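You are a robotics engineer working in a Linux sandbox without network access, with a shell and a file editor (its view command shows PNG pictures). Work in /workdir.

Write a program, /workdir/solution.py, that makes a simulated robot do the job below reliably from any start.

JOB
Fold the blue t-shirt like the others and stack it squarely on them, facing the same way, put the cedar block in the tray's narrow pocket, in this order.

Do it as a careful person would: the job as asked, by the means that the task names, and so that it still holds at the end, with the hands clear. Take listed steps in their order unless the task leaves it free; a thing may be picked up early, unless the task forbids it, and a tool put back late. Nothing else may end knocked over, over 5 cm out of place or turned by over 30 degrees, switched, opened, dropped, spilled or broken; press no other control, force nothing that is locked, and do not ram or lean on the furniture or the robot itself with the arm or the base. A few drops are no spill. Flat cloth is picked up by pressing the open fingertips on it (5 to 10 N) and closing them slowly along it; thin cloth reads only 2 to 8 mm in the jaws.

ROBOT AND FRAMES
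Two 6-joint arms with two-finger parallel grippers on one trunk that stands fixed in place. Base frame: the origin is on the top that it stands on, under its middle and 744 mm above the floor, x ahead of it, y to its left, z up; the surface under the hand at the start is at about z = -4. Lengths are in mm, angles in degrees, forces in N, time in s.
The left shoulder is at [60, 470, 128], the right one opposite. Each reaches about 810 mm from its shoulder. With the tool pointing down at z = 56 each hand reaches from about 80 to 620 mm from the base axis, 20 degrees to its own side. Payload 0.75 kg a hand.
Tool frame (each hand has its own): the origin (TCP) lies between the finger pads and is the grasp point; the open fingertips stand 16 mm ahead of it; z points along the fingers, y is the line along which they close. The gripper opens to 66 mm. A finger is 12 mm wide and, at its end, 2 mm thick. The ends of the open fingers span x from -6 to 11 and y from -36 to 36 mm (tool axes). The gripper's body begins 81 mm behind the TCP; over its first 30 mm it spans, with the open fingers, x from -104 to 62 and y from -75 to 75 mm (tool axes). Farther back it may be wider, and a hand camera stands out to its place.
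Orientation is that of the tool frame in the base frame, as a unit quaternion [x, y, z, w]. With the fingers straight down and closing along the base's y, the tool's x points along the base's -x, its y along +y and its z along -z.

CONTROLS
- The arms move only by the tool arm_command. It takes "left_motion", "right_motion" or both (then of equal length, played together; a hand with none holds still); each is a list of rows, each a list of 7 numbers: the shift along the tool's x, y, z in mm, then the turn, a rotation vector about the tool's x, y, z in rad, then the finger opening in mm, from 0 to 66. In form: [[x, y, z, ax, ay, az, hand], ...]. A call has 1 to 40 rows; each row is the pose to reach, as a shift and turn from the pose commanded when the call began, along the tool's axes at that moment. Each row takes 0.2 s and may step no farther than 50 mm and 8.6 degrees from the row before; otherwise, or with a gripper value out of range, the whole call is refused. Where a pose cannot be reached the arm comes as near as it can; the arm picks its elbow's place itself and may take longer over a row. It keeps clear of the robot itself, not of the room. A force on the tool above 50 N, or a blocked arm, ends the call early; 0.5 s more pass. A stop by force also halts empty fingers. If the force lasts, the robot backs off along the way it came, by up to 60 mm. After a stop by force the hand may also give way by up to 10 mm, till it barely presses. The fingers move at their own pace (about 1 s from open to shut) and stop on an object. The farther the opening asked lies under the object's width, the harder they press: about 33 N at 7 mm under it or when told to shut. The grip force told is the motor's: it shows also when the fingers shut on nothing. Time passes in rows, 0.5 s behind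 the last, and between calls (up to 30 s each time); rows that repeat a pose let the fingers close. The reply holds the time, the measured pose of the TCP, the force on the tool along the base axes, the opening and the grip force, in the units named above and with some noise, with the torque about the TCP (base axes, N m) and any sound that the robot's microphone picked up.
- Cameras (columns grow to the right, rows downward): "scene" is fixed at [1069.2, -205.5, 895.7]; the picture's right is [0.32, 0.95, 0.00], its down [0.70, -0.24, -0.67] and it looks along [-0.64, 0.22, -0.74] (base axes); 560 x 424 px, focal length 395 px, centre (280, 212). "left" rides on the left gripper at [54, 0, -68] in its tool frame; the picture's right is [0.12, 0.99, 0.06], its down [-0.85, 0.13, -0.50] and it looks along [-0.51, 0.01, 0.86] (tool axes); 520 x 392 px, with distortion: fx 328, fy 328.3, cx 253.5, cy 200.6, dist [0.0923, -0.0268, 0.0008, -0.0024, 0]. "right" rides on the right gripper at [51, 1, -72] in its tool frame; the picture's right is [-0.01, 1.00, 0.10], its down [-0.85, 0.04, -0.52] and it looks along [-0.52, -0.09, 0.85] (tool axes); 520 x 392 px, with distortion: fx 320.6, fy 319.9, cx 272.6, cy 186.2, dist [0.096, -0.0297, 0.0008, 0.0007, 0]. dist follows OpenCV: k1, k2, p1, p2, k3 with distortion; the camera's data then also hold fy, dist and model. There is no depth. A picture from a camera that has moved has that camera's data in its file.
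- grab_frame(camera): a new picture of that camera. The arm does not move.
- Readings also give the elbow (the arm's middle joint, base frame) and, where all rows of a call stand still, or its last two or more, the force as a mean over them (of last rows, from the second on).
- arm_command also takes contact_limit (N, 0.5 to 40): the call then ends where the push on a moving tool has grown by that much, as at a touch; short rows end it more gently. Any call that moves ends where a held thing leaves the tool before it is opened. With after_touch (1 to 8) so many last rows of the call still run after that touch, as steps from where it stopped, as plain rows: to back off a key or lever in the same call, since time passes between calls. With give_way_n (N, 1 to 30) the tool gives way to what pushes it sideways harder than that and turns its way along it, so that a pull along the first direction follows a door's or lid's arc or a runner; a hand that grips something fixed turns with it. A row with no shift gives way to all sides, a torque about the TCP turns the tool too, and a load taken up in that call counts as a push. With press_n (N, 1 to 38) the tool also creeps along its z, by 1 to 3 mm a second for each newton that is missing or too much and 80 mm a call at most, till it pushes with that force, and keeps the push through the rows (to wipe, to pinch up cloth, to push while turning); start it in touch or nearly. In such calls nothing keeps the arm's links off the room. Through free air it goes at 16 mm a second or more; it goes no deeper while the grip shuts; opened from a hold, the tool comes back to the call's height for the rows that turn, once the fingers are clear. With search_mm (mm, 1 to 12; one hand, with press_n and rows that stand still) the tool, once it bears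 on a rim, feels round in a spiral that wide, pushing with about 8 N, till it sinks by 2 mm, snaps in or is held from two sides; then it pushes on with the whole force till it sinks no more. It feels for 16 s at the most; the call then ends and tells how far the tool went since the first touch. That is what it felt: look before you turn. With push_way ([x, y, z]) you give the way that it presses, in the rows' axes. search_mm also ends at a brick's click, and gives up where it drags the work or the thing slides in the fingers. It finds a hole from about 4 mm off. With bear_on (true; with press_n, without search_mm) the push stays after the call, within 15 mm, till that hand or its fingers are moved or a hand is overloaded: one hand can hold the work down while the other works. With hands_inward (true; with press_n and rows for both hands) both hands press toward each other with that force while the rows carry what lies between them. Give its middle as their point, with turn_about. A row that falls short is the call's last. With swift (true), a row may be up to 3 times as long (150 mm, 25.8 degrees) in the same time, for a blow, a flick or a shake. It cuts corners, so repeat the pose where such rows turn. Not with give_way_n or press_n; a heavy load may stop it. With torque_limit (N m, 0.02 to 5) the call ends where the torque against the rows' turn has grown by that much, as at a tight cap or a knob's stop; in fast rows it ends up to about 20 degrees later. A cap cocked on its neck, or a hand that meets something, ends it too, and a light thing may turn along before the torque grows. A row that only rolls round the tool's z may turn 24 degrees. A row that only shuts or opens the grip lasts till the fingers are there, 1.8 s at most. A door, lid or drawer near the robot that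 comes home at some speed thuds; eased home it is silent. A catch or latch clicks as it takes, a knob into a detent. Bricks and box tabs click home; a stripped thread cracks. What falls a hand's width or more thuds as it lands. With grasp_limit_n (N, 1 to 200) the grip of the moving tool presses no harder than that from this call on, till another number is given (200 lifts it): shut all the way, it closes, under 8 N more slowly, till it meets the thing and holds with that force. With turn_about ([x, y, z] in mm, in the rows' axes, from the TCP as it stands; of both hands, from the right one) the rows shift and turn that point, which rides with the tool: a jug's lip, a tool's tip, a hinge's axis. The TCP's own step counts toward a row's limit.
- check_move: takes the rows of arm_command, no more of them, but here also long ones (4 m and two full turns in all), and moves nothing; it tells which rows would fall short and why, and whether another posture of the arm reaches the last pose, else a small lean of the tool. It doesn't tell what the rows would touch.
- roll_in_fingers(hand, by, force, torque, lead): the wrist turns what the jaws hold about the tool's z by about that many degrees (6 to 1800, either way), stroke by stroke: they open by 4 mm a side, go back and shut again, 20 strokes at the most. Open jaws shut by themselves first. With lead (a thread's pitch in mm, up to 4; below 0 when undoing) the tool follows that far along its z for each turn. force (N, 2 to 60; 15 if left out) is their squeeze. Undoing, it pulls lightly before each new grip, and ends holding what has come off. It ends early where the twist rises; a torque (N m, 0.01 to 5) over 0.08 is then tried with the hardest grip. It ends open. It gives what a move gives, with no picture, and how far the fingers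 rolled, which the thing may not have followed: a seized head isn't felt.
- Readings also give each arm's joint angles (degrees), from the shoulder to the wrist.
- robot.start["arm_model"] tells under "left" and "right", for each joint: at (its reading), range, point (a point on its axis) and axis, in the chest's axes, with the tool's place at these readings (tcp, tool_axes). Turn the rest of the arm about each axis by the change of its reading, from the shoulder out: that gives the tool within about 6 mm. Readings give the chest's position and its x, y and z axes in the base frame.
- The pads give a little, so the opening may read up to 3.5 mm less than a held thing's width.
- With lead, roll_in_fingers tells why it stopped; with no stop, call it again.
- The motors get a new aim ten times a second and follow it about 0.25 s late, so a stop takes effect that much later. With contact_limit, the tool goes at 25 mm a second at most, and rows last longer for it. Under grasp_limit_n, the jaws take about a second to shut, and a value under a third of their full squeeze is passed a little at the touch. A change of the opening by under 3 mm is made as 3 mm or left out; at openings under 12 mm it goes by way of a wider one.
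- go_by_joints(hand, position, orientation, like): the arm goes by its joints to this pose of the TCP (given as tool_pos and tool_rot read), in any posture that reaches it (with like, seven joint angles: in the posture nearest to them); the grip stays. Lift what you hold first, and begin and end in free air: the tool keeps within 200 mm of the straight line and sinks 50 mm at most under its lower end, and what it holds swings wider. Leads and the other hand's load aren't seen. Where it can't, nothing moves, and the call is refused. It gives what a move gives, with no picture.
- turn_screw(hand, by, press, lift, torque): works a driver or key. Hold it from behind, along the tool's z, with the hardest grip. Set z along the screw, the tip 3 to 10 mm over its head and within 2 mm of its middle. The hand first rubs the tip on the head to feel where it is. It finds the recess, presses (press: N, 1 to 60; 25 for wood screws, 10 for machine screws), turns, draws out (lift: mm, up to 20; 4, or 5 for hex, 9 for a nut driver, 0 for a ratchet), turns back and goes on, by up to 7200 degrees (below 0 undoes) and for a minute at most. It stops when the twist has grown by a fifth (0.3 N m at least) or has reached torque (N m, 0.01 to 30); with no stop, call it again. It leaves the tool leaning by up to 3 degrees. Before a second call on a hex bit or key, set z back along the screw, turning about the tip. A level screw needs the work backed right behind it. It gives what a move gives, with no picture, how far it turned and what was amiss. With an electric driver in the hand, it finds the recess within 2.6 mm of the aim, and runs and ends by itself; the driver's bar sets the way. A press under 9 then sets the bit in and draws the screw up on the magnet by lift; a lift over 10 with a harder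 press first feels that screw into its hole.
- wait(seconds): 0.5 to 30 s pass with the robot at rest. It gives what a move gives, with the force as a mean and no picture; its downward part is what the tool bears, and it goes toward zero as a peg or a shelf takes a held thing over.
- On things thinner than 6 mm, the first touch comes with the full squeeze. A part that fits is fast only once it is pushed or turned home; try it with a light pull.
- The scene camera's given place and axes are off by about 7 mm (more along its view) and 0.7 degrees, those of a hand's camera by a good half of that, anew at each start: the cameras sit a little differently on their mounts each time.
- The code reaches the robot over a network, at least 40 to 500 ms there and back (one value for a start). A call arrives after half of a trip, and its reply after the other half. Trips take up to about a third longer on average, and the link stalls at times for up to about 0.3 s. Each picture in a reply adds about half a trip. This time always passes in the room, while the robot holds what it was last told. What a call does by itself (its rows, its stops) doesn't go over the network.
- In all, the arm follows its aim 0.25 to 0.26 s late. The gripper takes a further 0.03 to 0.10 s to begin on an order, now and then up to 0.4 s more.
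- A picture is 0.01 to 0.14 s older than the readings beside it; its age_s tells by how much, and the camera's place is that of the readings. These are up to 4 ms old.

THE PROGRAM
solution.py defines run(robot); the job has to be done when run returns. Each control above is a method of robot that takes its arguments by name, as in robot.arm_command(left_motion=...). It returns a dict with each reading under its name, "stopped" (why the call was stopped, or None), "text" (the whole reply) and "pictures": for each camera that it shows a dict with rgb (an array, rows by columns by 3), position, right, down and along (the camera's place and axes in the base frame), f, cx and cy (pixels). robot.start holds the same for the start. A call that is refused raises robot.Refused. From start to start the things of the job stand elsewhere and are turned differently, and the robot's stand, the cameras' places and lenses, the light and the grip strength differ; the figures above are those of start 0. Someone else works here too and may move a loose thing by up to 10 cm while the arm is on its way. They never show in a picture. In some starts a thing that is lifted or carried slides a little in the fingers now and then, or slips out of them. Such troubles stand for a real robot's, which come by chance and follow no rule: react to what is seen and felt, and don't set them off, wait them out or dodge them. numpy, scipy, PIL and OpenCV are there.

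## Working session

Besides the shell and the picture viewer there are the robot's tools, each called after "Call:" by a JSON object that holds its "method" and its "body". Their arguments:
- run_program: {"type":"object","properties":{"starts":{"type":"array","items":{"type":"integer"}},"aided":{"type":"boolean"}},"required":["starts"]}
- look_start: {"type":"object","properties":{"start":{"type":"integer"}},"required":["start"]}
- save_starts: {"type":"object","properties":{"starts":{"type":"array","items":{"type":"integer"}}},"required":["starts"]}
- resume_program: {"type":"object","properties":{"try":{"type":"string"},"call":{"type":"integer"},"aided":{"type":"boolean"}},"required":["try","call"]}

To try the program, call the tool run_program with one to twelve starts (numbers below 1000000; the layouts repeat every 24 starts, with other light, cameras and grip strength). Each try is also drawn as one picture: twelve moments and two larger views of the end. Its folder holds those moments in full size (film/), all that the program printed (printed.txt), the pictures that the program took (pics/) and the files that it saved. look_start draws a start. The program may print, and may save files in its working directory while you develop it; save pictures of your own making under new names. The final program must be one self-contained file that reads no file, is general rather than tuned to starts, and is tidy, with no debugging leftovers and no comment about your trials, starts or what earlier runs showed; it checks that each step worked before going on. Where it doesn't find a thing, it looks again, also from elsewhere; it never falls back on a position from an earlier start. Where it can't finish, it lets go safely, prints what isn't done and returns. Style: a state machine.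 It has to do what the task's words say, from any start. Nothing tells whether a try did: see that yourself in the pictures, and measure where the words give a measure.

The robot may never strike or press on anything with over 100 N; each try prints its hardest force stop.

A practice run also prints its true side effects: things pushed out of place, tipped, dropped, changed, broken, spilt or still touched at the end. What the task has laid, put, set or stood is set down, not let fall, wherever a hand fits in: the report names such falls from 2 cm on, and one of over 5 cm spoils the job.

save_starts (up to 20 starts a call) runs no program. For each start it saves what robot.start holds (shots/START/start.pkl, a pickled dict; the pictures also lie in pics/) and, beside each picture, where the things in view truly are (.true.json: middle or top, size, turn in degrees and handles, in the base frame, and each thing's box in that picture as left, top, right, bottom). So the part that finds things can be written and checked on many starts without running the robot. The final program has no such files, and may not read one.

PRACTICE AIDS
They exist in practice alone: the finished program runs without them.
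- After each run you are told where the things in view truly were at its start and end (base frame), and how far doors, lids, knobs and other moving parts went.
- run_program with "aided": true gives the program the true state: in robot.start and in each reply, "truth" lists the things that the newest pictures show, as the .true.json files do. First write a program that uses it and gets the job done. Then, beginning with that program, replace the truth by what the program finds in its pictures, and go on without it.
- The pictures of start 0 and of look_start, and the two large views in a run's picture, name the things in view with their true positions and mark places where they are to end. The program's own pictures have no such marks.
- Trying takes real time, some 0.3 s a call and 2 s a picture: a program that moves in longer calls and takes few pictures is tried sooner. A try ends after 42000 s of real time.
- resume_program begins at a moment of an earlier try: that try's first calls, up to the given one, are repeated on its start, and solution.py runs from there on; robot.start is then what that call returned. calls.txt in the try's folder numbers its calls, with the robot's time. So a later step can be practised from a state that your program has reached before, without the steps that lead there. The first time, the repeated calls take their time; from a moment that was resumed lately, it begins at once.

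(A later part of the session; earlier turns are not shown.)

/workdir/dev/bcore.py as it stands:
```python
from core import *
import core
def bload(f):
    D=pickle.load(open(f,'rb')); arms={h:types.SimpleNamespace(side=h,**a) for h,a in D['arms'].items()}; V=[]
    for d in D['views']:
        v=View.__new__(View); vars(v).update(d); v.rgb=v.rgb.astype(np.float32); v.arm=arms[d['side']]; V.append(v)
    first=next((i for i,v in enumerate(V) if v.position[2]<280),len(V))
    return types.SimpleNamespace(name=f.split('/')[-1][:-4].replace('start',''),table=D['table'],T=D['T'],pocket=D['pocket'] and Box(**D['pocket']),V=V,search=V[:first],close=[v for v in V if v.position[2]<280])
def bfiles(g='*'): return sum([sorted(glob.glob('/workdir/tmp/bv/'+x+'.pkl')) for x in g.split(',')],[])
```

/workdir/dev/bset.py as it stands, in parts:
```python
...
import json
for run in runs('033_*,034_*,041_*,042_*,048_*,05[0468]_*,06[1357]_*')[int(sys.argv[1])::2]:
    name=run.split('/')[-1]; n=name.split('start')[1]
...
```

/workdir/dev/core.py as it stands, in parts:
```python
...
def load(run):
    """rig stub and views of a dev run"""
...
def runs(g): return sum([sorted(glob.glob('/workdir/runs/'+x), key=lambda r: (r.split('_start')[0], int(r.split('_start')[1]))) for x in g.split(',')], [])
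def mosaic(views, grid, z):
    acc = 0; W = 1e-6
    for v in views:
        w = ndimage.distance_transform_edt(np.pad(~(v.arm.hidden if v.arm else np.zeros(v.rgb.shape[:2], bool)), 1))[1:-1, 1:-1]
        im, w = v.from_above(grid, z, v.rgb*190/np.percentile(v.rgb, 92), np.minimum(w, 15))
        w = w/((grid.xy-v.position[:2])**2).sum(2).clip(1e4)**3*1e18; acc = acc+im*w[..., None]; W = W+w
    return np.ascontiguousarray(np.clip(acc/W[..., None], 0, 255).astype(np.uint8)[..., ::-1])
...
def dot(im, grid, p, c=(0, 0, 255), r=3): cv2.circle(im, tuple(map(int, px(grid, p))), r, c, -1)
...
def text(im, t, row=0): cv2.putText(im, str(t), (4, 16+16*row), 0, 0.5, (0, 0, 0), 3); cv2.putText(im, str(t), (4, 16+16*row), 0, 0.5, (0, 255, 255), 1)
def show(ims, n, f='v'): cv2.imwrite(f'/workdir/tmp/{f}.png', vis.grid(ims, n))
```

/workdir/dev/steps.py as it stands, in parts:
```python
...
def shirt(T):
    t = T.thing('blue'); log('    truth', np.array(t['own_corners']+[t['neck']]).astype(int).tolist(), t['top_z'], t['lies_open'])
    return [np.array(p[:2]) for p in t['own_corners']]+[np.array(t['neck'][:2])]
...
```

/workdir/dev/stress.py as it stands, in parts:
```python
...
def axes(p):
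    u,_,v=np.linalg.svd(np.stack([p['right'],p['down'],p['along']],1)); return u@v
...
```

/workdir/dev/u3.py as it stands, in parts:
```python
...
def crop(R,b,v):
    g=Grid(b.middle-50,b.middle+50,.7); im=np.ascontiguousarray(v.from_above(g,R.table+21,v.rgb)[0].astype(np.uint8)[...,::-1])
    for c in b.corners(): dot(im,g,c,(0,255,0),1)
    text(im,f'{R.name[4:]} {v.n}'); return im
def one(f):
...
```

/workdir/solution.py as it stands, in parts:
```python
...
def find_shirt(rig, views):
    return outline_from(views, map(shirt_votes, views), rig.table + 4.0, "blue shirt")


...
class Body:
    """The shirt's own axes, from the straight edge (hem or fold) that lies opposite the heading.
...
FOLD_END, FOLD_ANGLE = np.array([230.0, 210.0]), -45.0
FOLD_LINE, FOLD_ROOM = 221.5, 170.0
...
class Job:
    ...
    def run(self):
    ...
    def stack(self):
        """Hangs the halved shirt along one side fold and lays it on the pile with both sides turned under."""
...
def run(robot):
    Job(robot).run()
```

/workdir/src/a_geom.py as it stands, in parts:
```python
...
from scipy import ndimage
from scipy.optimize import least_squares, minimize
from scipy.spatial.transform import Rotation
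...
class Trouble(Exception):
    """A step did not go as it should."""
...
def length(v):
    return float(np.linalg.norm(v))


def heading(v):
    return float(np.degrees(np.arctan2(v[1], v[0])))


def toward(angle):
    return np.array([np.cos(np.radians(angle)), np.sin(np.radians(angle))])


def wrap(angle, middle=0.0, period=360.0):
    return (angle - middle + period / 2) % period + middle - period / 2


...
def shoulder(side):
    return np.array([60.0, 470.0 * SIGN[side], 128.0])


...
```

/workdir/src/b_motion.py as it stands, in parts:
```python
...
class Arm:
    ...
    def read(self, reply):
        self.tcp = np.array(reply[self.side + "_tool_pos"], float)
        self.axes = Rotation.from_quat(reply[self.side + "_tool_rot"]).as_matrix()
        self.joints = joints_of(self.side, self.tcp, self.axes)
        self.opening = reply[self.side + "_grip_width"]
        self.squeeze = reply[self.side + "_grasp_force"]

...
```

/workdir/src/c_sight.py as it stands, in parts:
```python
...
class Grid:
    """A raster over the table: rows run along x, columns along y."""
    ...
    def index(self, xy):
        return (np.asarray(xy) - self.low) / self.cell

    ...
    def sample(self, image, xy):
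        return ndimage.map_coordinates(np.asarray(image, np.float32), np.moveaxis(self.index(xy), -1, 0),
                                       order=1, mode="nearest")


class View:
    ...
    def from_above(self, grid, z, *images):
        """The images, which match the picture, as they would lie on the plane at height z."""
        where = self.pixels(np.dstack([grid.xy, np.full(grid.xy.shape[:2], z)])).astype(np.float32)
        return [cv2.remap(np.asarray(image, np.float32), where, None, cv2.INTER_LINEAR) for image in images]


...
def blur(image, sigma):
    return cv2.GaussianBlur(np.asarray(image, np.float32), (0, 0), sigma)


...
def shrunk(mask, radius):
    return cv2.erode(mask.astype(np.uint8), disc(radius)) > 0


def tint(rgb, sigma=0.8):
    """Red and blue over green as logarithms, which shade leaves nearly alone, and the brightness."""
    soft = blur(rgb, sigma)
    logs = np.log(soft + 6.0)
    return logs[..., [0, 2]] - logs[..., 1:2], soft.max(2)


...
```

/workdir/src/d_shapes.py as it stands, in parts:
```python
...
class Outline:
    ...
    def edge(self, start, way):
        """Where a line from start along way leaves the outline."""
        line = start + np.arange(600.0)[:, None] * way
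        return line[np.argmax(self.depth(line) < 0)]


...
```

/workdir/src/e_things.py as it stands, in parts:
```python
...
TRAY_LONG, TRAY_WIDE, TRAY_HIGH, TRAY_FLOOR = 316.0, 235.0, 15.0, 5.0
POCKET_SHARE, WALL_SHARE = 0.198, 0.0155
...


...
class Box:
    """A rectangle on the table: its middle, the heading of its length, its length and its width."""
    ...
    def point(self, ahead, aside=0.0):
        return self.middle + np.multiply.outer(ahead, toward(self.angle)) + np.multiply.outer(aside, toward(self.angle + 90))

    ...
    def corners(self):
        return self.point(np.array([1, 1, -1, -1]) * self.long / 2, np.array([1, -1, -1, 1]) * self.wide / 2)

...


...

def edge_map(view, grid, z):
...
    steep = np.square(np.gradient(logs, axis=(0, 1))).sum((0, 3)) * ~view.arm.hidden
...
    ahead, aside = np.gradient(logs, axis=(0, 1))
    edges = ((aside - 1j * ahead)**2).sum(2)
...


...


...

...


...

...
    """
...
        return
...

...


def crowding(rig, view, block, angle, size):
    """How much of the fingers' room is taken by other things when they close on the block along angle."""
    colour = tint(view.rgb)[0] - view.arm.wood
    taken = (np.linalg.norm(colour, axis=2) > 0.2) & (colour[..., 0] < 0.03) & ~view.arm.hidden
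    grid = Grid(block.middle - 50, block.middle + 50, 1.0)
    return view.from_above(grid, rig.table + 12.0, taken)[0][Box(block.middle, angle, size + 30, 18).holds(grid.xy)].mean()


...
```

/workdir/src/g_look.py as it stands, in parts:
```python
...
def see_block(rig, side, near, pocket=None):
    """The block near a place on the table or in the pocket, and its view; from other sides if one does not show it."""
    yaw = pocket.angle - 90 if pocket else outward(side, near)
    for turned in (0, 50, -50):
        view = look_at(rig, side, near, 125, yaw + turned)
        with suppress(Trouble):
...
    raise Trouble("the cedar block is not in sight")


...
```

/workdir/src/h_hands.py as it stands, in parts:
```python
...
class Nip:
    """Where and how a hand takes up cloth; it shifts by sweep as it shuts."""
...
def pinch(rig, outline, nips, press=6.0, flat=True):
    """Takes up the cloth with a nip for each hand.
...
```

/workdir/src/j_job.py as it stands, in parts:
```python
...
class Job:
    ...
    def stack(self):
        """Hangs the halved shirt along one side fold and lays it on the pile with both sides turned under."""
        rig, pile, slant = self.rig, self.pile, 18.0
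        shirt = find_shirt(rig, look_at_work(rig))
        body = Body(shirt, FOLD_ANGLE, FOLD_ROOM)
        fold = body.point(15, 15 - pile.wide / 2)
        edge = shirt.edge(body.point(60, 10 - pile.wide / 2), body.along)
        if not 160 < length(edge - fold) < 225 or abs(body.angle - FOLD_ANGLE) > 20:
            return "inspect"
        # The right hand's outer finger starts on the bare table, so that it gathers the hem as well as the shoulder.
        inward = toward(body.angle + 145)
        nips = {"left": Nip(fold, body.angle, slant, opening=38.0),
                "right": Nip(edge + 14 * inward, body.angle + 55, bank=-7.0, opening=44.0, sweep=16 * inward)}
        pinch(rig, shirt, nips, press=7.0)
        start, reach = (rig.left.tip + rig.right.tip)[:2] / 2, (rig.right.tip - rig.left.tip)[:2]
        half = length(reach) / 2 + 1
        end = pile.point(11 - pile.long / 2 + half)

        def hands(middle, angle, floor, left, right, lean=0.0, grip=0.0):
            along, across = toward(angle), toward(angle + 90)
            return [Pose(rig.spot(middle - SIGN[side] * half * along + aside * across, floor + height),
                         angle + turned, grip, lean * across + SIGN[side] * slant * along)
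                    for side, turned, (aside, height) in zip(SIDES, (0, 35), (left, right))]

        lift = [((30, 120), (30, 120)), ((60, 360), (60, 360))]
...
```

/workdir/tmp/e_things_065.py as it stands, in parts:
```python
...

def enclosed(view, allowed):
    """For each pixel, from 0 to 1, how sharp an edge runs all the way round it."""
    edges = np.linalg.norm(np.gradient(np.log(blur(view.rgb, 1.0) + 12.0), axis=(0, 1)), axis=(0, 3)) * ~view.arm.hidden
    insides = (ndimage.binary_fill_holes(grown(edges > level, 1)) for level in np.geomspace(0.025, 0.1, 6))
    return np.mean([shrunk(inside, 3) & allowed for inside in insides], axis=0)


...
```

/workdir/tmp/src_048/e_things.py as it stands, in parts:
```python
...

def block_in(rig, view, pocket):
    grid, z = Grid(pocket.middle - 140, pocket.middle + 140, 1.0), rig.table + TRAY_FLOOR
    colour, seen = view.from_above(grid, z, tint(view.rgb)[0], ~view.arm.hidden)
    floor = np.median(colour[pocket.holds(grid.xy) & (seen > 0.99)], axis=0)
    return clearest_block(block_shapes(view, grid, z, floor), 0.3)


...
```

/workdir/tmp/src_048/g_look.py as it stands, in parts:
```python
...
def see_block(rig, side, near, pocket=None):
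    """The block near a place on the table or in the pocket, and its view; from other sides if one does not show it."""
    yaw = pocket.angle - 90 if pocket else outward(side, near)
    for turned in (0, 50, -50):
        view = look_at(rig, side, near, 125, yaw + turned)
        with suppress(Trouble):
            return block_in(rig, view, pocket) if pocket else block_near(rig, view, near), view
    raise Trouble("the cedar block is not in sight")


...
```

```bash
cd /workdir && python3 - <<'E'
p='src/e_things.py'; s=open(p).read()
a=s.index('def enclosed'); b=s.index('def crowding')
new='''def edge_map(view, grid, z):
    """The sharp edges at height z as seen from above: complex numbers of size up to 1, at twice the edges' heading."""
    logs = np.log(blur(view.rgb, 0.8) + 12.0)
    steep = np.square(np.gradient(logs, axis=(0, 1))).sum((0, 3)) * ~view.arm.hidden
    logs, sharp = view.from_above(grid, z, logs, steep / (steep + 0.035**2))
    ahead, aside = np.gradient(logs, axis=(0, 1))
    edges = ((aside - 1j * ahead)**2).sum(2)
    return ndimage.gaussian_filter(sharp * edges / (np.abs(edges) + 1e-12), 1.2 / grid.cell)


def edge_support(edges, angle):
    """From 0 to 1, how well the edges found on the rim of a box run along all four of its sides."""
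    sides = (edges.mean(-2) * np.exp(-2j * np.radians(angle))).real * [1, -1, 1, -1]
    return sides.clip(0.01).prod(-1)**0.25


def snap_to_edges(grid, edges, guess):
    """The box near a guess, and of about its size, that fits the edges best, and how well it does."""
    def misfit(x):
        found = ndimage.map_coordinates(edges, np.moveaxis(grid.index(Box(x[:2], *x[2:]).rim()), -1, 0), order=1)
        return -edge_support(found, x[2]) * np.exp(-(length((x - start)[3:]) / 17.0)**2)

    start = np.r_[guess.middle, guess.angle, guess.long, guess.wide]
    fit = minimize(misfit, start, method="Nelder-Mead",
                   options={"initial_simplex": start + 2 * np.eye(6, 5), "xatol": 0.2, "fatol": 0.01})
    return Box(fit.x[:2], *fit.x[2:]), -fit.fun


def block_shapes(view, grid, z):
    """The rectangles that look most like the top of a block that stands at height z, each with its likeness.

    The top is plain, sharply edged on all sides and clear of other edges; mostly it is redder than the table.
    """
    edges, red = edge_map(view, grid, z + BLOCK_HIGH), tint(view.rgb)[0][..., 0]
    warm, redder = view.from_above(grid, z + BLOCK_HIGH, (red > view.arm.grey[0] - 0.12) & ~view.arm.hidden,
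                                   red - view.arm.wood[0])
    cells = np.flatnonzero(shrunk(warm > 0.5, 8 / grid.cell) & (blur(np.abs(edges), 14 / grid.cell) > 0.05))
    if not len(cells):
        return
    places = grid.xy.reshape(-1, 2)[cells]
    faces = [Box(np.zeros(2), angle, *size) for angle in np.arange(0, 180, 7.5) for size in BLOCK_FACES]
    rims = (np.round(face.rim() / grid.cell).astype(int) @ [edges.shape[1], 1] for face in faces)
    support = np.array([edge_support(edges.take(np.add.outer(cells, rim), mode="clip"), face.angle)
                        * BLOCK_FACES[face.long, face.wide] for face, rim in zip(faces, rims)])
    for _ in range(4):
        face, cell = np.unravel_index(support.argmax(), support.shape)
        support[:, np.linalg.norm(places - places[cell], axis=1) < 40] = 0.0
        box, fit = snap_to_edges(grid, edges, replace(faces[face], middle=places[cell]))
        calm = np.prod([1 - grid.sample(np.abs(edges), box.rim(margin)).mean() / 2 for margin in (-8, 20)])
        yield (fit * calm * BLOCK_FACES[faces[face].long, faces[face].wide]
               + grid.sample(redder, box.rim(-8)).mean().clip(0.0, 0.15)), box


def clearest_block(shapes, least):
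    score, box = max(shapes, key=lambda shape: shape[0], default=(0.0, None))
    if score < least:
        raise Trouble("the cedar block is not in sight")
    return replace(box, long=box.long + 2 * BLOCK_BEVEL, wide=box.wide + 2 * BLOCK_BEVEL)


def find_block(rig, views, tried):
    """The block anywhere on the table, rather not at places tried; the more views, the fainter it may be."""
    grid = Grid((-100, -750), (750, 750), 2.0)
    shapes = ((score * 0.75**sum(length(box.middle - place) < 25 for place in tried), box)
              for view in views for score, box in block_shapes(view, grid, rig.table))
    return clearest_block(shapes, 0.66 - 0.026 * len(views))


def block_near(rig, view, xy, floor=0.0):
    return clearest_block(block_shapes(view, Grid(xy - 150, xy + 150, 1.0), rig.table + floor), 0.3)


'''
s=s[:a]+new+s[b:]
s=s.replace('''POCKET_SHARE, WALL_SHARE = 0.198, 0.0155
''','''POCKET_SHARE, WALL_SHARE = 0.198, 0.0155
BLOCK_HIGH, BLOCK_BEVEL = 21.0, 1.0
BLOCK_FACES = {(38.0, 28.0): 1.0, (38.0, 21.0): 0.85, (30.0, 22.0): 0.8}  # each with how readily it is taken for the top
''')
s=s.replace('''np.array([1, -1, -1, 1]) * self.wide / 2)
''','''np.array([1, -1, -1, 1]) * self.wide / 2)

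    def rim(self, margin=0.0):
        """Points along each of the four sides, margin outside the box."""
        corners = replace(self, long=self.long + 2 * margin, wide=self.wide + 2 * margin).corners()
        return np.linspace(corners, np.roll(corners, 1, 0), 12)[1:-1]
''')
open(p,'w').write(s)
p='src/a_geom.py'; s=open(p).read(); s=s.replace('import least_squares','import least_squares, minimize'); open(p,'w').write(s)
p='src/g_look.py'; s=open(p).read()
s=s.replace("return block_in(rig, view, pocket) if pocket else block_near(rig, view, near), view","return block_near(rig, view, near, TRAY_FLOOR if pocket else 0.0), view"); open(p,'w').write(s)
E
cd dev && cat > u5.py <<'E'
"""close and pocket views: new against the 065 detector"""
from bcore import *
import time
from multiprocessing import Pool
cv2.setNumThreads(1)
s=open('/workdir/tmp/e_things_065.py').read(); OLD=dict(vars(core)); exec(s[s.index('def enclosed'):s.index('def crowding')],OLD)
def crop(R,b,v,z,s,o=None):
    g=Grid(b.middle-50,b.middle+50,.7); im=np.ascontiguousarray(v.from_above(g,z+21,v.rgb)[0].astype(np.uint8)[...,::-1])
    for c in b.corners(): dot(im,g,c,(0,255,0),2)
    if o:
        for c in o.corners(): dot(im,g,c,(255,0,0),1)
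    text(im,f'{R.name[4:]} {v.n}'); text(im,f'{s:.2f}',7); return im
def one(f):
    R=bload(f); out=[]
    for v in R.close:
        pk=R.pocket if v is R.V[-1] else None
        near=pk.middle if pk else v.position[:2]+.3*v.axes[:2,2]*v.position[2]; z=R.table+(5 if pk else 0)
        try: o=OLD['block_in'](R,v,pk) if pk else OLD['block_near'](R,v,near)
        except Trouble: o=None
        t=time.time(); S=sorted(block_shapes(v,Grid(near-150,near+150,1.0),z),key=lambda x:-x[0]); t=time.time()-t
        if not S: S=[(0,Box(near,0,38,28))]
        s,b=S[0]; F=[x for x in S if length(x[1].middle-b.middle)>25] or [(0,b)]
        d=np.r_[b.middle-o.middle,wrap(b.angle-o.angle,0,180),b.long+2-o.long,b.wide+2-o.wide] if o else np.full(5,99.)
        out.append(dict(name=R.name,n=v.n,pk=bool(pk),s=s,f=F[0][0],d=d,size=[b.long+2-R.T['size'][0],b.wide+2-R.T['size'][1]],t=t,im=crop(R,b,v,z,s,o),fim=crop(R,F[0][1],v,z,F[0][0])))
    return out
O=sum(Pool(2).map(one,bfiles(sys.argv[1])),[]); pickle.dump(O,open('../tmp/close.pkl','wb'))
np.set_printoptions(precision=2)
for pk in(False,True):
    Q=[o for o in O if o['pk']==pk]; print(len(Q),'true',np.percentile([o['s'] for o in Q],[0,1,2,5,10,50]),'false',np.percentile([o['f'] for o in Q],[50,90,98,100]),'time',np.mean([o['t'] for o in Q]))
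    print(np.percentile([o['d'] for o in Q],[5,50,95],axis=0)); print(np.percentile([o['size'] for o in Q],[1,50,99],axis=0))
show([o['im'] for o in sorted(O,key=lambda o:o['s'])[:20]]+[o['im'] for o in sorted(O,key=lambda o:-np.abs(o['d']*[1,1,.5,1,1]).max())[:30]]+[o['fim'] for o in sorted(O,key=lambda o:-o['f'])[:10]],10)
E
time python3 u5.py '*'
```

```text
1122 true [0.14 0.5  0.56 0.61 0.64 0.79] false [0.15 0.23 0.3  0.41] time 0.5433284745496862
[[-1.75 -0.61 -1.19 -1.56 -1.67]
 [ 0.2   0.05  0.18  0.18 -0.09]
 [ 0.98  1.4   1.61  4.92  2.01]]
[[-1.68 -1.56]
 [ 0.32  0.14]
 [ 4.97  3.13]]
139 true [0.3  0.35 0.52 0.62 0.65 0.72] false [0.24 0.33 0.38 0.42] time 0.6409598425995532
[[-3.41 -1.2  -1.3  -1.26 -4.79]
 [-0.41  0.03  0.06 -0.05  0.51]
 [ 0.32  1.12  1.78  1.72  6.31]]
[[-1.01 -7.45]
 [ 0.26  0.4 ]
 [ 1.88  1.68]]
real	8m32.912s
user	16m7.944s
sys	0m6.162s
```

View /workdir/tmp/v.png

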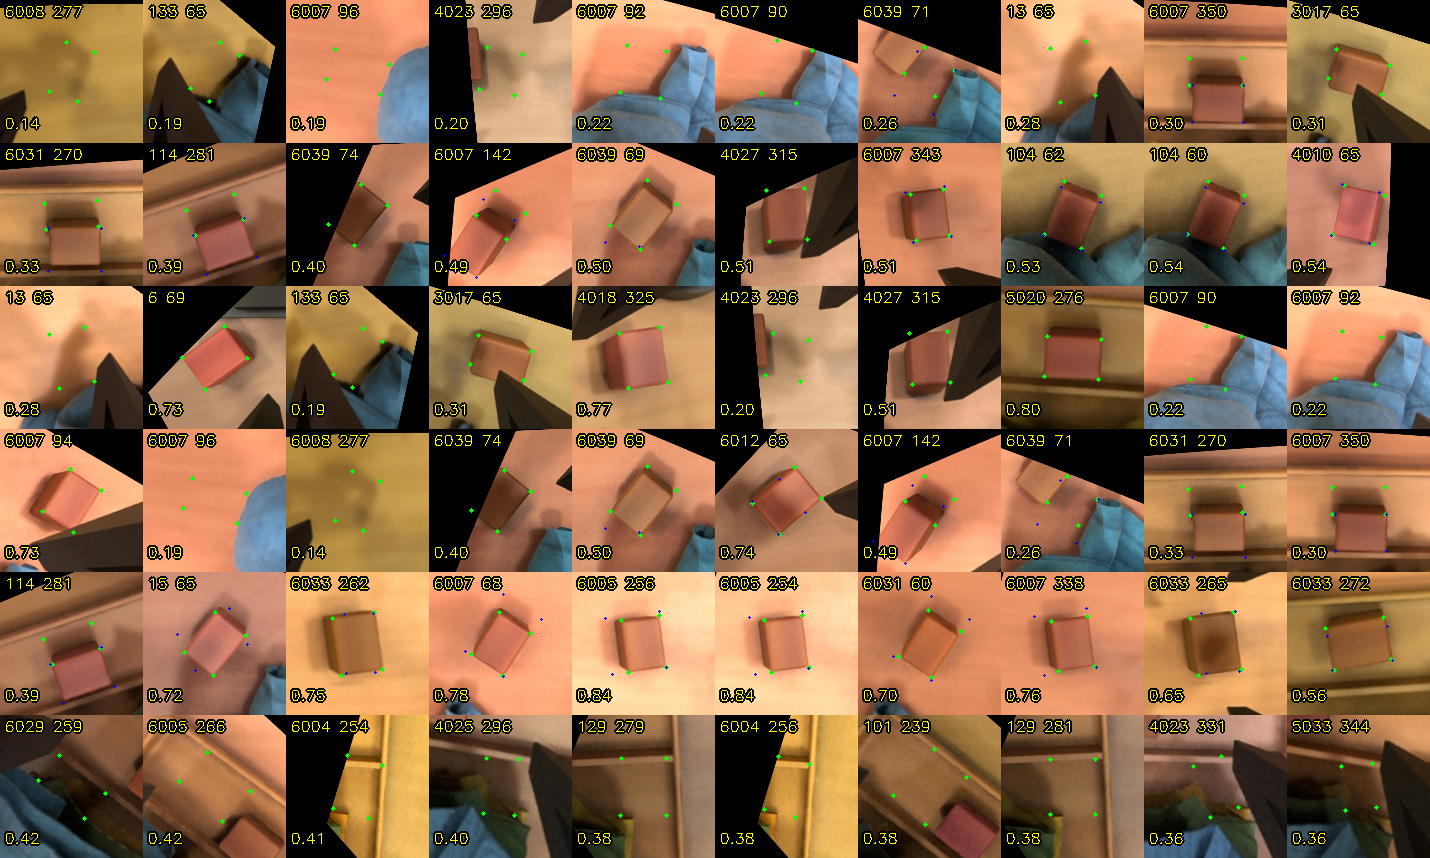

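```bash
cd /workdir && python3 - <<'E'
p='src/e_things.py'; s=open(p).read()
s=s.replace("for _ in range(4):\n        face, cell","for _ in range(12):\n        face, cell").replace("axis=1) < 40] = 0.0","axis=1) < 10] = 0.0")
s=s.replace("rig.table + floor), 0.3)","rig.table + floor), 0.44)")
open(p,'w').write(s)
E
cd dev && cat > u6.py <<'E'
"""search views with the detector in src"""
from bcore import *
from multiprocessing import Pool
import time
cv2.setNumThreads(1)
grid = Grid((-100, -750), (750, 750), 2.0)
def one(f):
    R=bload(f); t=np.array(R.T['centre'][:2]); t0=time.time()
    S=[(s,b,i) for i,v in enumerate(R.search) for s,b in block_shapes(v,grid,R.table)]
    if R.name in('061_6000','042_1008'): t=max(S,key=lambda s:s[0])[1].middle
    out=[]
    for k in range(2,len(R.search)+1,2):
        out.append([max([s for s,b,i in S if i<k and (length(b.middle-t)<45)==y],default=0) for y in(True,False)])
    return R.name,np.array(out),(time.time()-t0)/len(R.search)
O=Pool(2).map(one,bfiles(sys.argv[1])); np.set_printoptions(precision=2)
print('true',np.percentile([o[1][-1,0] for o in O],[0,2,5,10,25,50]),'false',np.percentile([o[1][-1,1] for o in O],[50,90,95,98,100]),np.mean([o[2] for o in O]))
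for n,x,_ in O:
    if x[-1,0]<.62 or x[:,1].max()>.5: print(n,x.round(2).tolist())
E
time timeout 570 python3 u6.py '*'
```

```text
true [0.52 0.53 0.58 0.63 0.68 0.72] false [0.36 0.45 0.47 0.5  0.62] 1.0735259741090222
034_104 [[0.58, 0.42]]
034_106 [[0.0, 0.34], [0.35, 0.39], [0.53, 0.39]]
034_119 [[0.0, 0.34], [0.32, 0.36], [0.52, 0.45]]
042_1018 [[0.0, 0.29], [0.38, 0.35], [0.52, 0.35]]
048_3013 [[0.8, 0.5]]
048_3019 [[0.0, 0.33], [0.62, 0.36]]
050_3008 [[0.6, 0.31]]
050_3010 [[0.0, 0.29], [0.37, 0.36], [0.56, 0.36]]
054_4018 [[0.0, 0.22], [0.37, 0.33], [0.56, 0.33]]
054_4031 [[0.0, 0.28], [0.59, 0.37], [0.59, 0.37]]
056_4027 [[0.0, 0.25], [0.6, 0.35]]
056_4028 [[0.0, 0.29], [0.68, 0.34], [0.68, 0.5]]
061_6007 [[0.69, 0.38], [0.69, 0.38], [0.69, 0.62]]
063_6010 [[0.0, 0.45], [0.41, 0.45], [0.53, 0.45], [0.63, 0.52]]
067_6031 [[0.57, 0.29]]
067_6032 [[0.62, 0.42]]
067_6034 [[0.0, 0.39], [0.44, 0.42], [0.53, 0.42]]
067_6039 [[0.48, 0.29], [0.57, 0.29], [0.57, 0.29], [0.57, 0.39]]
real	4m23.281s
user	8m16.610s
sys	0m7.061s
```

```bash
cd /workdir && sed -i 's/0.66 - 0.026 \* len(views)/0.63 - 0.016 * len(views)/' src/e_things.py && cd dev && time timeout 570 python3 u5.py '034_*,06[17]_*,054_*,058_*'
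```

```text
410 true [0.14 0.27 0.54 0.59 0.63 0.79] false [0.18 0.29 0.35 0.49] time 0.6348519441558094
[[-1.73 -0.62 -1.36 -1.61 -1.85]
 [ 0.19  0.04  0.15  0.09 -0.1 ]
 [ 0.9   1.77  1.75  5.01  2.21]]
[[-2.33 -1.56]
 [ 0.2   0.14]
 [ 4.94  3.14]]
52 true [0.56 0.57 0.58 0.62 0.66 0.7 ] false [0.26 0.37 0.43 0.48] time 0.726967032139118
[[-2.64 -0.79 -1.5  -1.34 -2.83]
 [-0.36  0.06 -0.12 -0.23  0.48]
 [ 0.4   0.91  2.04  1.8   4.79]]
[[-1.53 -0.67]
 [ 0.12  0.39]
 [ 3.09  1.31]]
real	3m46.657s
user	6m36.368s
sys	0m5.360s
```

View /workdir/tmp/v.png

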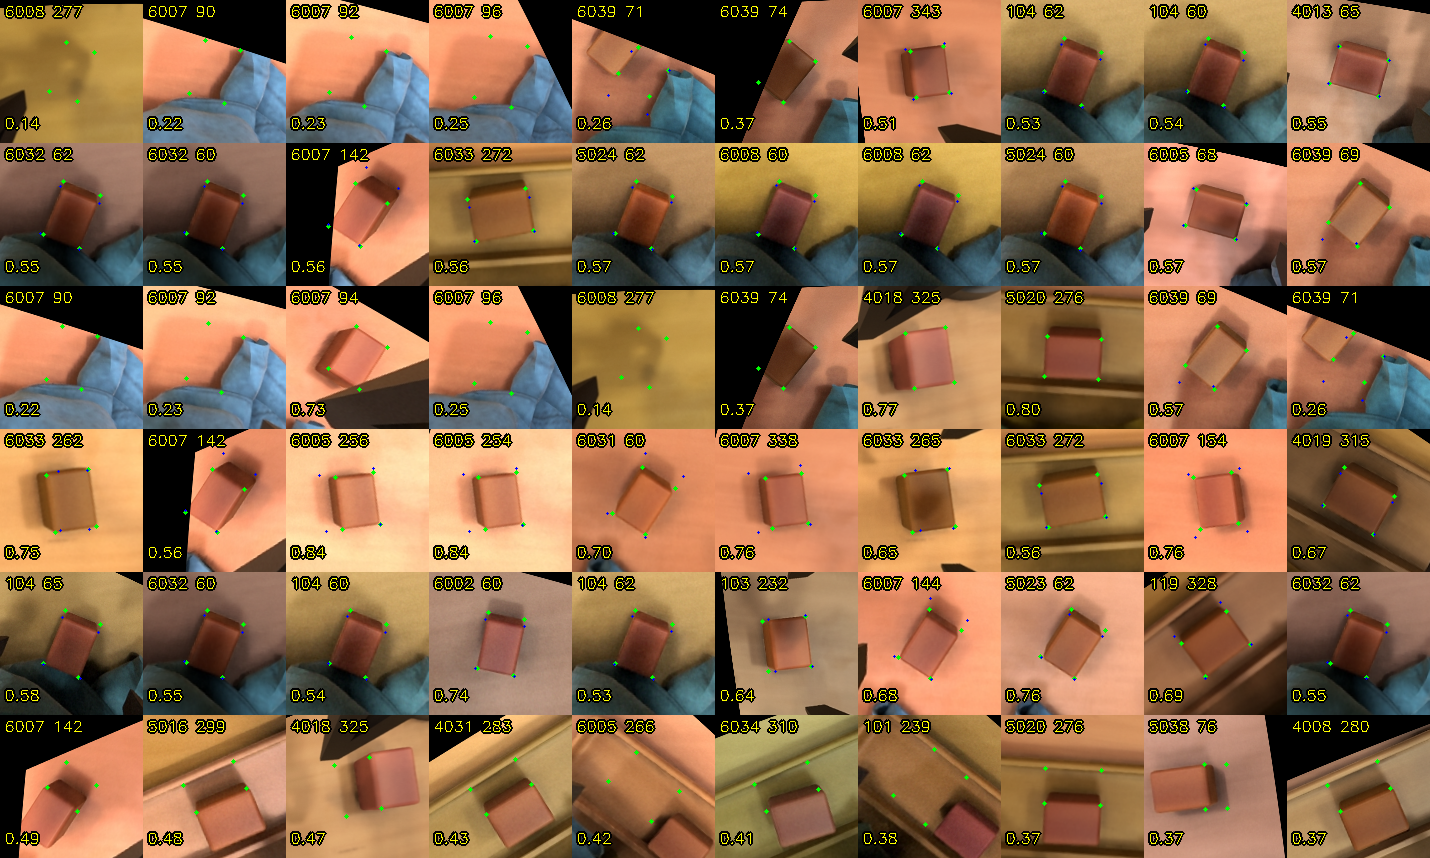

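```bash
cd /workdir && sed -i 's/rig.table + floor), 0.44)/rig.table + floor), 0.38)/' src/e_things.py && cat src/[a-y]_*.py > solution.py && cd dev && cat t9.py t11.py g6.py build.py && cat > u7.py <<'E'
from core import *
from multiprocessing import Pool
cv2.setNumThreads(1)
def one(run):
    try: rig,V,L=load(run)
    except Exception: return
    W=[v for v in V if v.state=='stack'][:6]
    if len(W)<6: return
    sh=find_shirt(rig,W); b=Body(sh,FOLD_ANGLE,FOLD_ROOM)
    g=Grid((-30,-300),(270,300),1.5); g2=copy(g); g2.xy=b.origin+g.xy[...,:1]*b.along+g.xy[...,1:]*b.across
    return dict(name=run.split('/')[-1].replace('start',''),rim=(sh.rim-b.origin)@np.stack([b.along,b.across],1),long=b.long,width=b.width,angle=b.angle,origin=b.origin,wav=b.waviness,im=mosaic(W,g2,rig.table+4))
O=[o for o in Pool(2).map(one,runs('033_*,034_*,041_*,042_*,048_*,05[0468]_*,06[1357]_*'),1) if o]
pickle.dump(O,open('../tmp/halved.pkl','wb')); print(len(O))
E
time timeout 570 python3 u7.py
```

```text
from core import *
R=[]
for run in runs('048_*,05[0468]_*,06[1357]_*')[int(sys.argv[1])::2]:
    try: rig,V,L=load(run)
    except Exception: continue
    if 'stack' not in L['marks']: continue
    n=L['marks']['halve']['n']; flat=find_shirt(rig,[v for v in V if v.n<=n][-6:]); b0=Body(flat,0.0)
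    H=[v for v in V if v.label=='halve']; nips=side_nips(b0,b0.sides(FOLD_LINE))
    sh=[shift_seen(rig,v,flat,nips[v.camera].place)@b0.along for v in H]
    S=[v for v in V if v.label=='stack']; s=find_shirt(rig,S[:6]); b=Body(s,FOLD_ANGLE,FOLD_ROOM)
    e=[(s.edge(b.point(60,a),b.along)-b.origin)@b.along for a in(-80,0,80)]
    edge=s.edge(b.point(60,-80),b.along)
    R.append([int(run[-4:]),b0.long,b0.waviness,b0.angle,*sh,b.long,*e,shift_seen(rig,S[7],s,edge+14*toward(b.angle+145))@b.along])
np.save(f'/workdir/tmp/h{sys.argv[1]}.npy',R)
from core import *
ims=[]
for run in runs(sys.argv[1]):
    rig,V,L=load(run); W=[v for v in V if v.label=='stack'][:6]; o=find_shirt(rig,W); b=Body(o,-45,FOLD_ROOM)
    g=Grid(o.middle-210,o.middle+210,1.1); im=mosaic([v for v in W if v.camera=='left'],g,rig.table+6); text(im,run.split('start')[1])
    t=W[-1].truth.get('blue whale t-shirt')
    for p in (t['own_corners'][:2] if t else [(478,172),(239,-14)]): dot(im,g,p,r=2)
    ims.append(im)
for f in sorted(glob.glob('/workdir/runs/069_start6038/pics/*.png'))[-3:]: ims.append(cv2.resize(cv2.imread(f),(382,288)))
show(ims,4)
_smooth = Job.smooth
def smooth(self):
    r = _smooth(self); self.rig.robot.grab_frame('scene'); return r
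Job.smooth = smooth
#!/usr/bin/env python3
"""build.py experiment [run mark]"""
import sys,glob,pickle,base64,os
os.chdir('/workdir')
if not os.path.exists('tmp/starts.pkl'):
    pickle.dump({round(float(pickle.load(open(f,'rb'))['pictures']['scene']['position'][0]),1):int(f.split('/')[1]) for f in glob.glob('shots/*/start.pkl')},open('tmp/starts.pkl','wb'))
out=''.join(open(f).read() for f in sorted(glob.glob('src/[a-y]_*.py')))+open('dev/harness.py').read()
out+=f"STARTS = {pickle.load(open('tmp/starts.pkl','rb'))}\n"
if len(sys.argv)>2:
    run=glob.glob('runs/'+sys.argv[2])[0]; m=pickle.load(open(run+'/log.pkl','rb'))['marks'][sys.argv[3]]
    out+=f"RESUME = pickle.loads(base64.b64decode({base64.b64encode(pickle.dumps(m))!r}))\n"; print('resume',run,m['n'])
else: out+="RESUME = None\n"
for e in sys.argv[1].split(','): out+=open(f'dev/{e}.py').read()
open('solution.py','w').write(out); compile(out,'solution.py','exec')
148
real	1m21.232s
user	2m13.666s
sys	0m23.396s
```

```bash
cd /workdir/dev && cat > u8.py <<'E'
from core import *
O=pickle.load(open('../tmp/halved.pkl','rb')); A=[-170,-160,-150,-140,-130,-120,-100,-80,0,80,120,140]
def far(o,a): r=o['rim']; k=np.abs(r[:,1]-a)<1.5; return r[k,0].max() if k.any() else 0
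F=np.array([[far(o,a) for a in A] for o in O])
print(A); print(np.percentile(F,[0,5,25,50,75,95,100],axis=0).round())
k=np.argsort(F[:,4]); ims=[]
for i in list(k[:15])+list(k[[40,74,140]]):
    print(O[i]['name'],F[i].round(),round(O[i]['width']),round(O[i]['wav'])); im=O[i]['im'].copy(); text(im,O[i]['name']); ims.append(cv2.resize(im,None,fx=1.2,fy=1.2))
print([F[i].round() for i,o in enumerate(O) if '6038' in o['name']])
show(ims,3)
E
python3 u8.py
```

```text
[-170, -160, -150, -140, -130, -120, -100, -80, 0, 80, 120, 140]
[[134. 142. 152. 167. 174. 181. 192. 200. 206. 206. 198. 181.]
 [142. 151. 165. 176. 185. 194. 200. 202. 208. 207. 203. 199.]
 [149. 159. 180. 193. 197. 200. 204. 206. 211. 209. 206. 202.]
 [154. 164. 193. 199. 201. 203. 207. 209. 213. 212. 208. 205.]
 [158. 174. 199. 203. 205. 208. 210. 212. 217. 214. 211. 209.]
 [162. 193. 205. 210. 211. 214. 216. 217. 221. 218. 216. 214.]
 [175. 203. 221. 224. 224. 223. 225. 225. 223. 223. 223. 221.]]
061_6000 [156. 161. 166. 170. 174. 184. 200. 206. 215. 213. 211. 209.] 315 4
050_3002 [159. 164. 168. 172. 176. 181. 192. 201. 211. 212. 210. 206.] 308 2
063_6010 [156. 163. 169. 173. 178. 191. 200. 204. 216. 207. 206. 201.] 314 2
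065_6019 [148. 157. 163. 167. 178. 187. 199. 209. 221. 210. 204. 202.] 307 3
056_4016 [158. 166. 171. 176. 179. 183. 192. 202. 211. 209. 205. 203.] 312 4
054_4018 [161. 168. 172. 176. 183. 198. 206. 207. 222. 209. 204. 201.] 314 5
054_4013 [145. 157. 165. 176. 183. 196. 203. 204. 212. 208. 205. 204.] 320 4
050_3009 [163. 170. 176. 181. 185. 195. 204. 208. 221. 216. 208. 204.] 314 1
050_3001 [158. 162. 166. 177. 185. 194. 201. 204. 213. 210. 208. 205.] 315 3
048_3019 [151. 159. 178. 182. 187. 191. 196. 205. 218. 207. 205. 202.] 307 2
067_6038 [171. 175. 180. 185. 189. 191. 201. 213. 217. 208. 204. 204.] 317 1
056_4020 [168. 174. 179. 184. 189. 193. 201. 209. 217. 210. 203. 200.] 315 2
042_1016 [146. 156. 162. 171. 190. 201. 204. 209. 215. 214. 208. 208.] 308 3
061_6001 [145. 155. 184. 190. 190. 195. 198. 200. 212. 213. 203. 201.] 307 3
065_6029 [152. 157. 165. 176. 191. 195. 202. 204. 211. 214. 212. 205.] 315 3
033_11 [152. 157. 174. 194. 198. 202. 206. 208. 212. 213. 210. 208.] 323 3
033_9 [152. 195. 197. 199. 201. 203. 204. 207. 212. 214. 214. 213.] 314 3
061_6005 [148. 154. 209. 211. 211. 215. 219. 219. 218. 216. 213. 208.] 313 4
[array([171., 175., 180., 185., 189., 191., 201., 213., 217., 208., 204., 204.])]
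```

View /workdir/tmp/v.png

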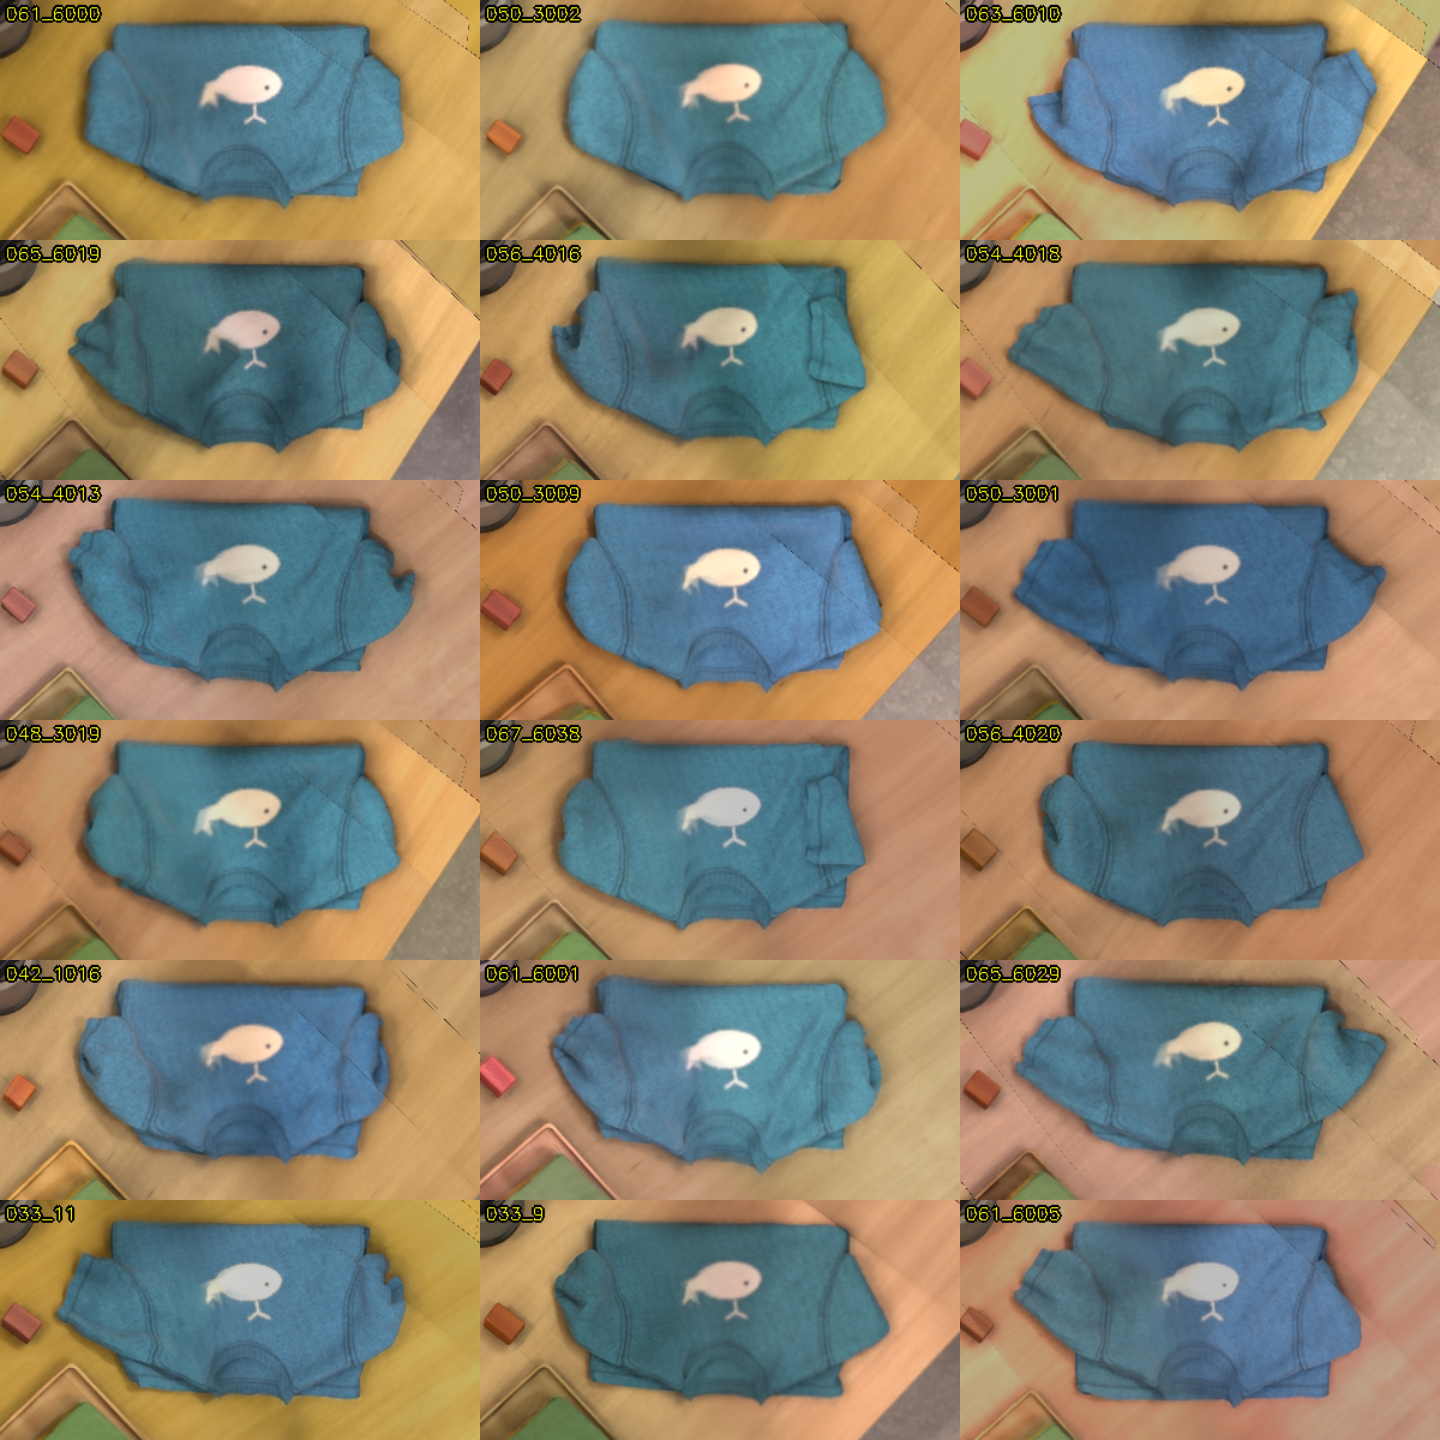

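```bash
cd /workdir && python3 - <<'E'
p='src/j_job.py'; s=open(p).read()
old=s[s.index("        # The right hand's outer finger starts"):s.index("        pinch(rig, shirt, nips, press=7.0)")]
new='''        # The right hand's outer finger starts on the bare table, so that it gathers the hem as well as the shoulder.
        # Where the edge slopes away, the hem lies hidden behind the shoulder, and the hand reaches farther in.
        slope = (edge - shirt.edge(body.point(60, -30 - pile.wide / 2), body.along)) @ body.along
        inward, farther = toward(body.angle + 145), np.clip(0.7 * (slope - 10), 0, 8)
        nips = {"left": Nip(fold, body.angle, slant, opening=38.0),
                "right": Nip(edge + (14 + farther) * inward, body.angle + 55, bank=-7.0, opening=44 + 2 * farther,
                             sweep=(16 + farther) * inward)}
'''
open(p,'w').write(s.replace(old,new))
E
python3 dev/build.py g6,probe 067_start6038 stack; cat dev/probe.py | head -40
```

```text
resume runs/067_start6038 198
def spy(name, show=lambda r: r):
    f = globals()[name]
    def g(*a, **k):
        try: r = f(*a, **k)
        except Trouble as e: log('    ~', name, 'TROUBLE', e); raise
        log('    ~', name, show(r)); return r
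    globals()[name] = g
Box.__repr__ = lambda b: f'Box({b.middle} {b.angle:.1f}° {b.long:.0f}x{b.wide:.0f})'
def _bodies(o): return int(o.area/100), *[f'[{b.angle:.0f}° w{b.width:.0f} wav{b.waviness:.0f} l{b.long:.0f} chest{length(np.subtract(*b.sides(FOLD_LINE).values())):.0f} {b.origin}]' for b in (Body(o, 0), Body(o, -45))]
for _n in ('calibrate', 'shift_seen', 'find_block', 'block_near', 'block_in', 'fit_tray', 'crowding'): spy(_n)
spy('folded_shirt', lambda r: r[:2]); spy('find_shirt', _bodies)
def _state(name):
    f = getattr(Job, name)
    def g(self):
        T = self.rig.robot
        T.mark(name, **{k: (dict(vars(v)) if isinstance(v, Box) else (v.grid.low, v.grid.cell, np.packbits(v.mask), v.mask.shape) if isinstance(v, Outline) else set(v) if isinstance(v, set) else v) for k, v in vars(self).items() if k != 'rig'})
        try: return f(self)
        except (Trouble, T.Refused) as e: log('!! TROUBLE', name, e); raise
        finally: T.save()
    setattr(Job, name, g)
def run(robot):
    T = Tap(robot); job = Job(T); T.attach(job.rig)
    if RESUME:
        for k, v in RESUME['extra'].items():
            if isinstance(v, dict): v = Box(**v)
            elif isinstance(v, tuple): v = Outline(Grid(v[0], v[0]+(np.array(v[3])-.5)*v[1], v[1]), np.unpackbits(v[2])[:np.prod(v[3])].reshape(v[3]) > 0)
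            setattr(job, k, v)
        Job.gauge = lambda s: RESUME['name']
    for n in Job.TRIES: _state(n)
    try: job.run(); T.mark('end')
    except Exception as e: log(traceback.format_exc()); print(repr(e))
    finally: T.save()
```

Call:
{"method": "resume_program", "body": {"try": "067_start6038", "call": 198}}

```text
start 6038: the program crashed; ended at 382 s after 0 calls; force stops 0; side effects: linen tray was pushed out of place; picture: runs/070_start6038/film.png
truly, at the start (base frame, mm): blue whale t-shirt middle [610.0, 398.0, 22.0], its own corners (two of the hem, then the upper outer ends) [[577.0, 389.0, 0.0], [602.0, 380.0, -7.0], [660.0, 307.0, -7.0], [592.0, 500.0, -7.0]], the middle of its top edge [655.0, 411.0, -7.0], 21% lying open; cedar block middle [409.0, 402.0, 3.0], turned -41.0 degrees; tray's narrow pocket top [292.0, -483.0, -3.0], turned 117.0 degrees; folded green t-shirt middle [436.0, -410.0, 26.0]; folded yellow t-shirt middle [436.0, -406.0, 6.0]; bamboo wardrobe tray middle [405.0, -425.0, 0.0], turned 117.0 degrees
truly, at the end (base frame, mm): blue whale t-shirt middle [298.0, 133.0, -1.0], its own corners (two of the hem, then the upper outer ends) [[478.0, 172.0, 1.0], [239.0, -14.0, -5.0], [180.0, -2.0, -4.0], [417.0, 190.0, 12.0]], the middle of its top edge [384.0, 57.0, -6.0], 49% lying open; cedar block middle [132.0, -87.0, 3.0], turned -173.0 degrees; tray's narrow pocket top [330.0, -370.0, -3.0], turned 179.0 degrees; folded green t-shirt middle [336.0, -207.0, 26.0]; folded yellow t-shirt middle [334.0, -205.0, 6.0]; bamboo wardrobe tray middle [333.0, -243.0, 0.0], turned 179.0 degrees
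Traceback (most recent call last):
  File "solution.py", line 1461, in <module>
    for _n in ('calibrate', 'shift_seen', 'find_block', 'block_near', 'block_in', 'fit_tray', 'crowding'): spy(_n)
                                                                                                           ~~~^^^^
  File "solution.py", line 1453, in spy
    f = globals()[name]
        ~~~~~~~~~^^^^^^
KeyError: 'block_in'
```

```bash
cd /workdir && sed -i "s/'block_in', //" dev/probe.py && python3 dev/build.py g6,probe 067_start6038 stack
```

```text
resume runs/067_start6038 198
```

Call:
{"method": "resume_program", "body": {"try": "067_start6038", "call": 198}}

```text
start 6038: the program ran to its end; ended at 553 s after 90 calls; force stops 0; side effects: none; picture: runs/071_start6038/film.png
truly, at the start (base frame, mm): blue whale t-shirt middle [610.0, 398.0, 22.0], its own corners (two of the hem, then the upper outer ends) [[577.0, 389.0, 0.0], [602.0, 380.0, -7.0], [660.0, 307.0, -7.0], [592.0, 500.0, -7.0]], the middle of its top edge [655.0, 411.0, -7.0], 21% lying open; cedar block middle [409.0, 402.0, 3.0], turned -41.0 degrees; tray's narrow pocket top [292.0, -483.0, -3.0], turned 117.0 degrees; folded green t-shirt middle [436.0, -410.0, 26.0]; folded yellow t-shirt middle [436.0, -406.0, 6.0]; bamboo wardrobe tray middle [405.0, -425.0, 0.0], turned 117.0 degrees
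truly, at the end (base frame, mm): blue whale t-shirt middle [446.0, -399.0, 47.0], its own corners (two of the hem, then the upper outer ends) [[368.0, -476.0, 37.0], [370.0, -413.0, 43.0], [434.0, -446.0, 47.0], [394.0, -373.0, 35.0]], the middle of its top edge [346.0, -447.0, 38.0], 27% lying open; cedar block middle [291.0, -472.0, 8.0], turned 118.0 degrees; tray's narrow pocket top [292.0, -472.0, -3.0], turned 118.0 degrees; folded green t-shirt middle [436.0, -396.0, 25.0]; bamboo wardrobe tray middle [404.0, -411.0, 0.0], turned 118.0 degrees; folded yellow t-shirt middle [437.0, -393.0, 6.0]
Done.
```

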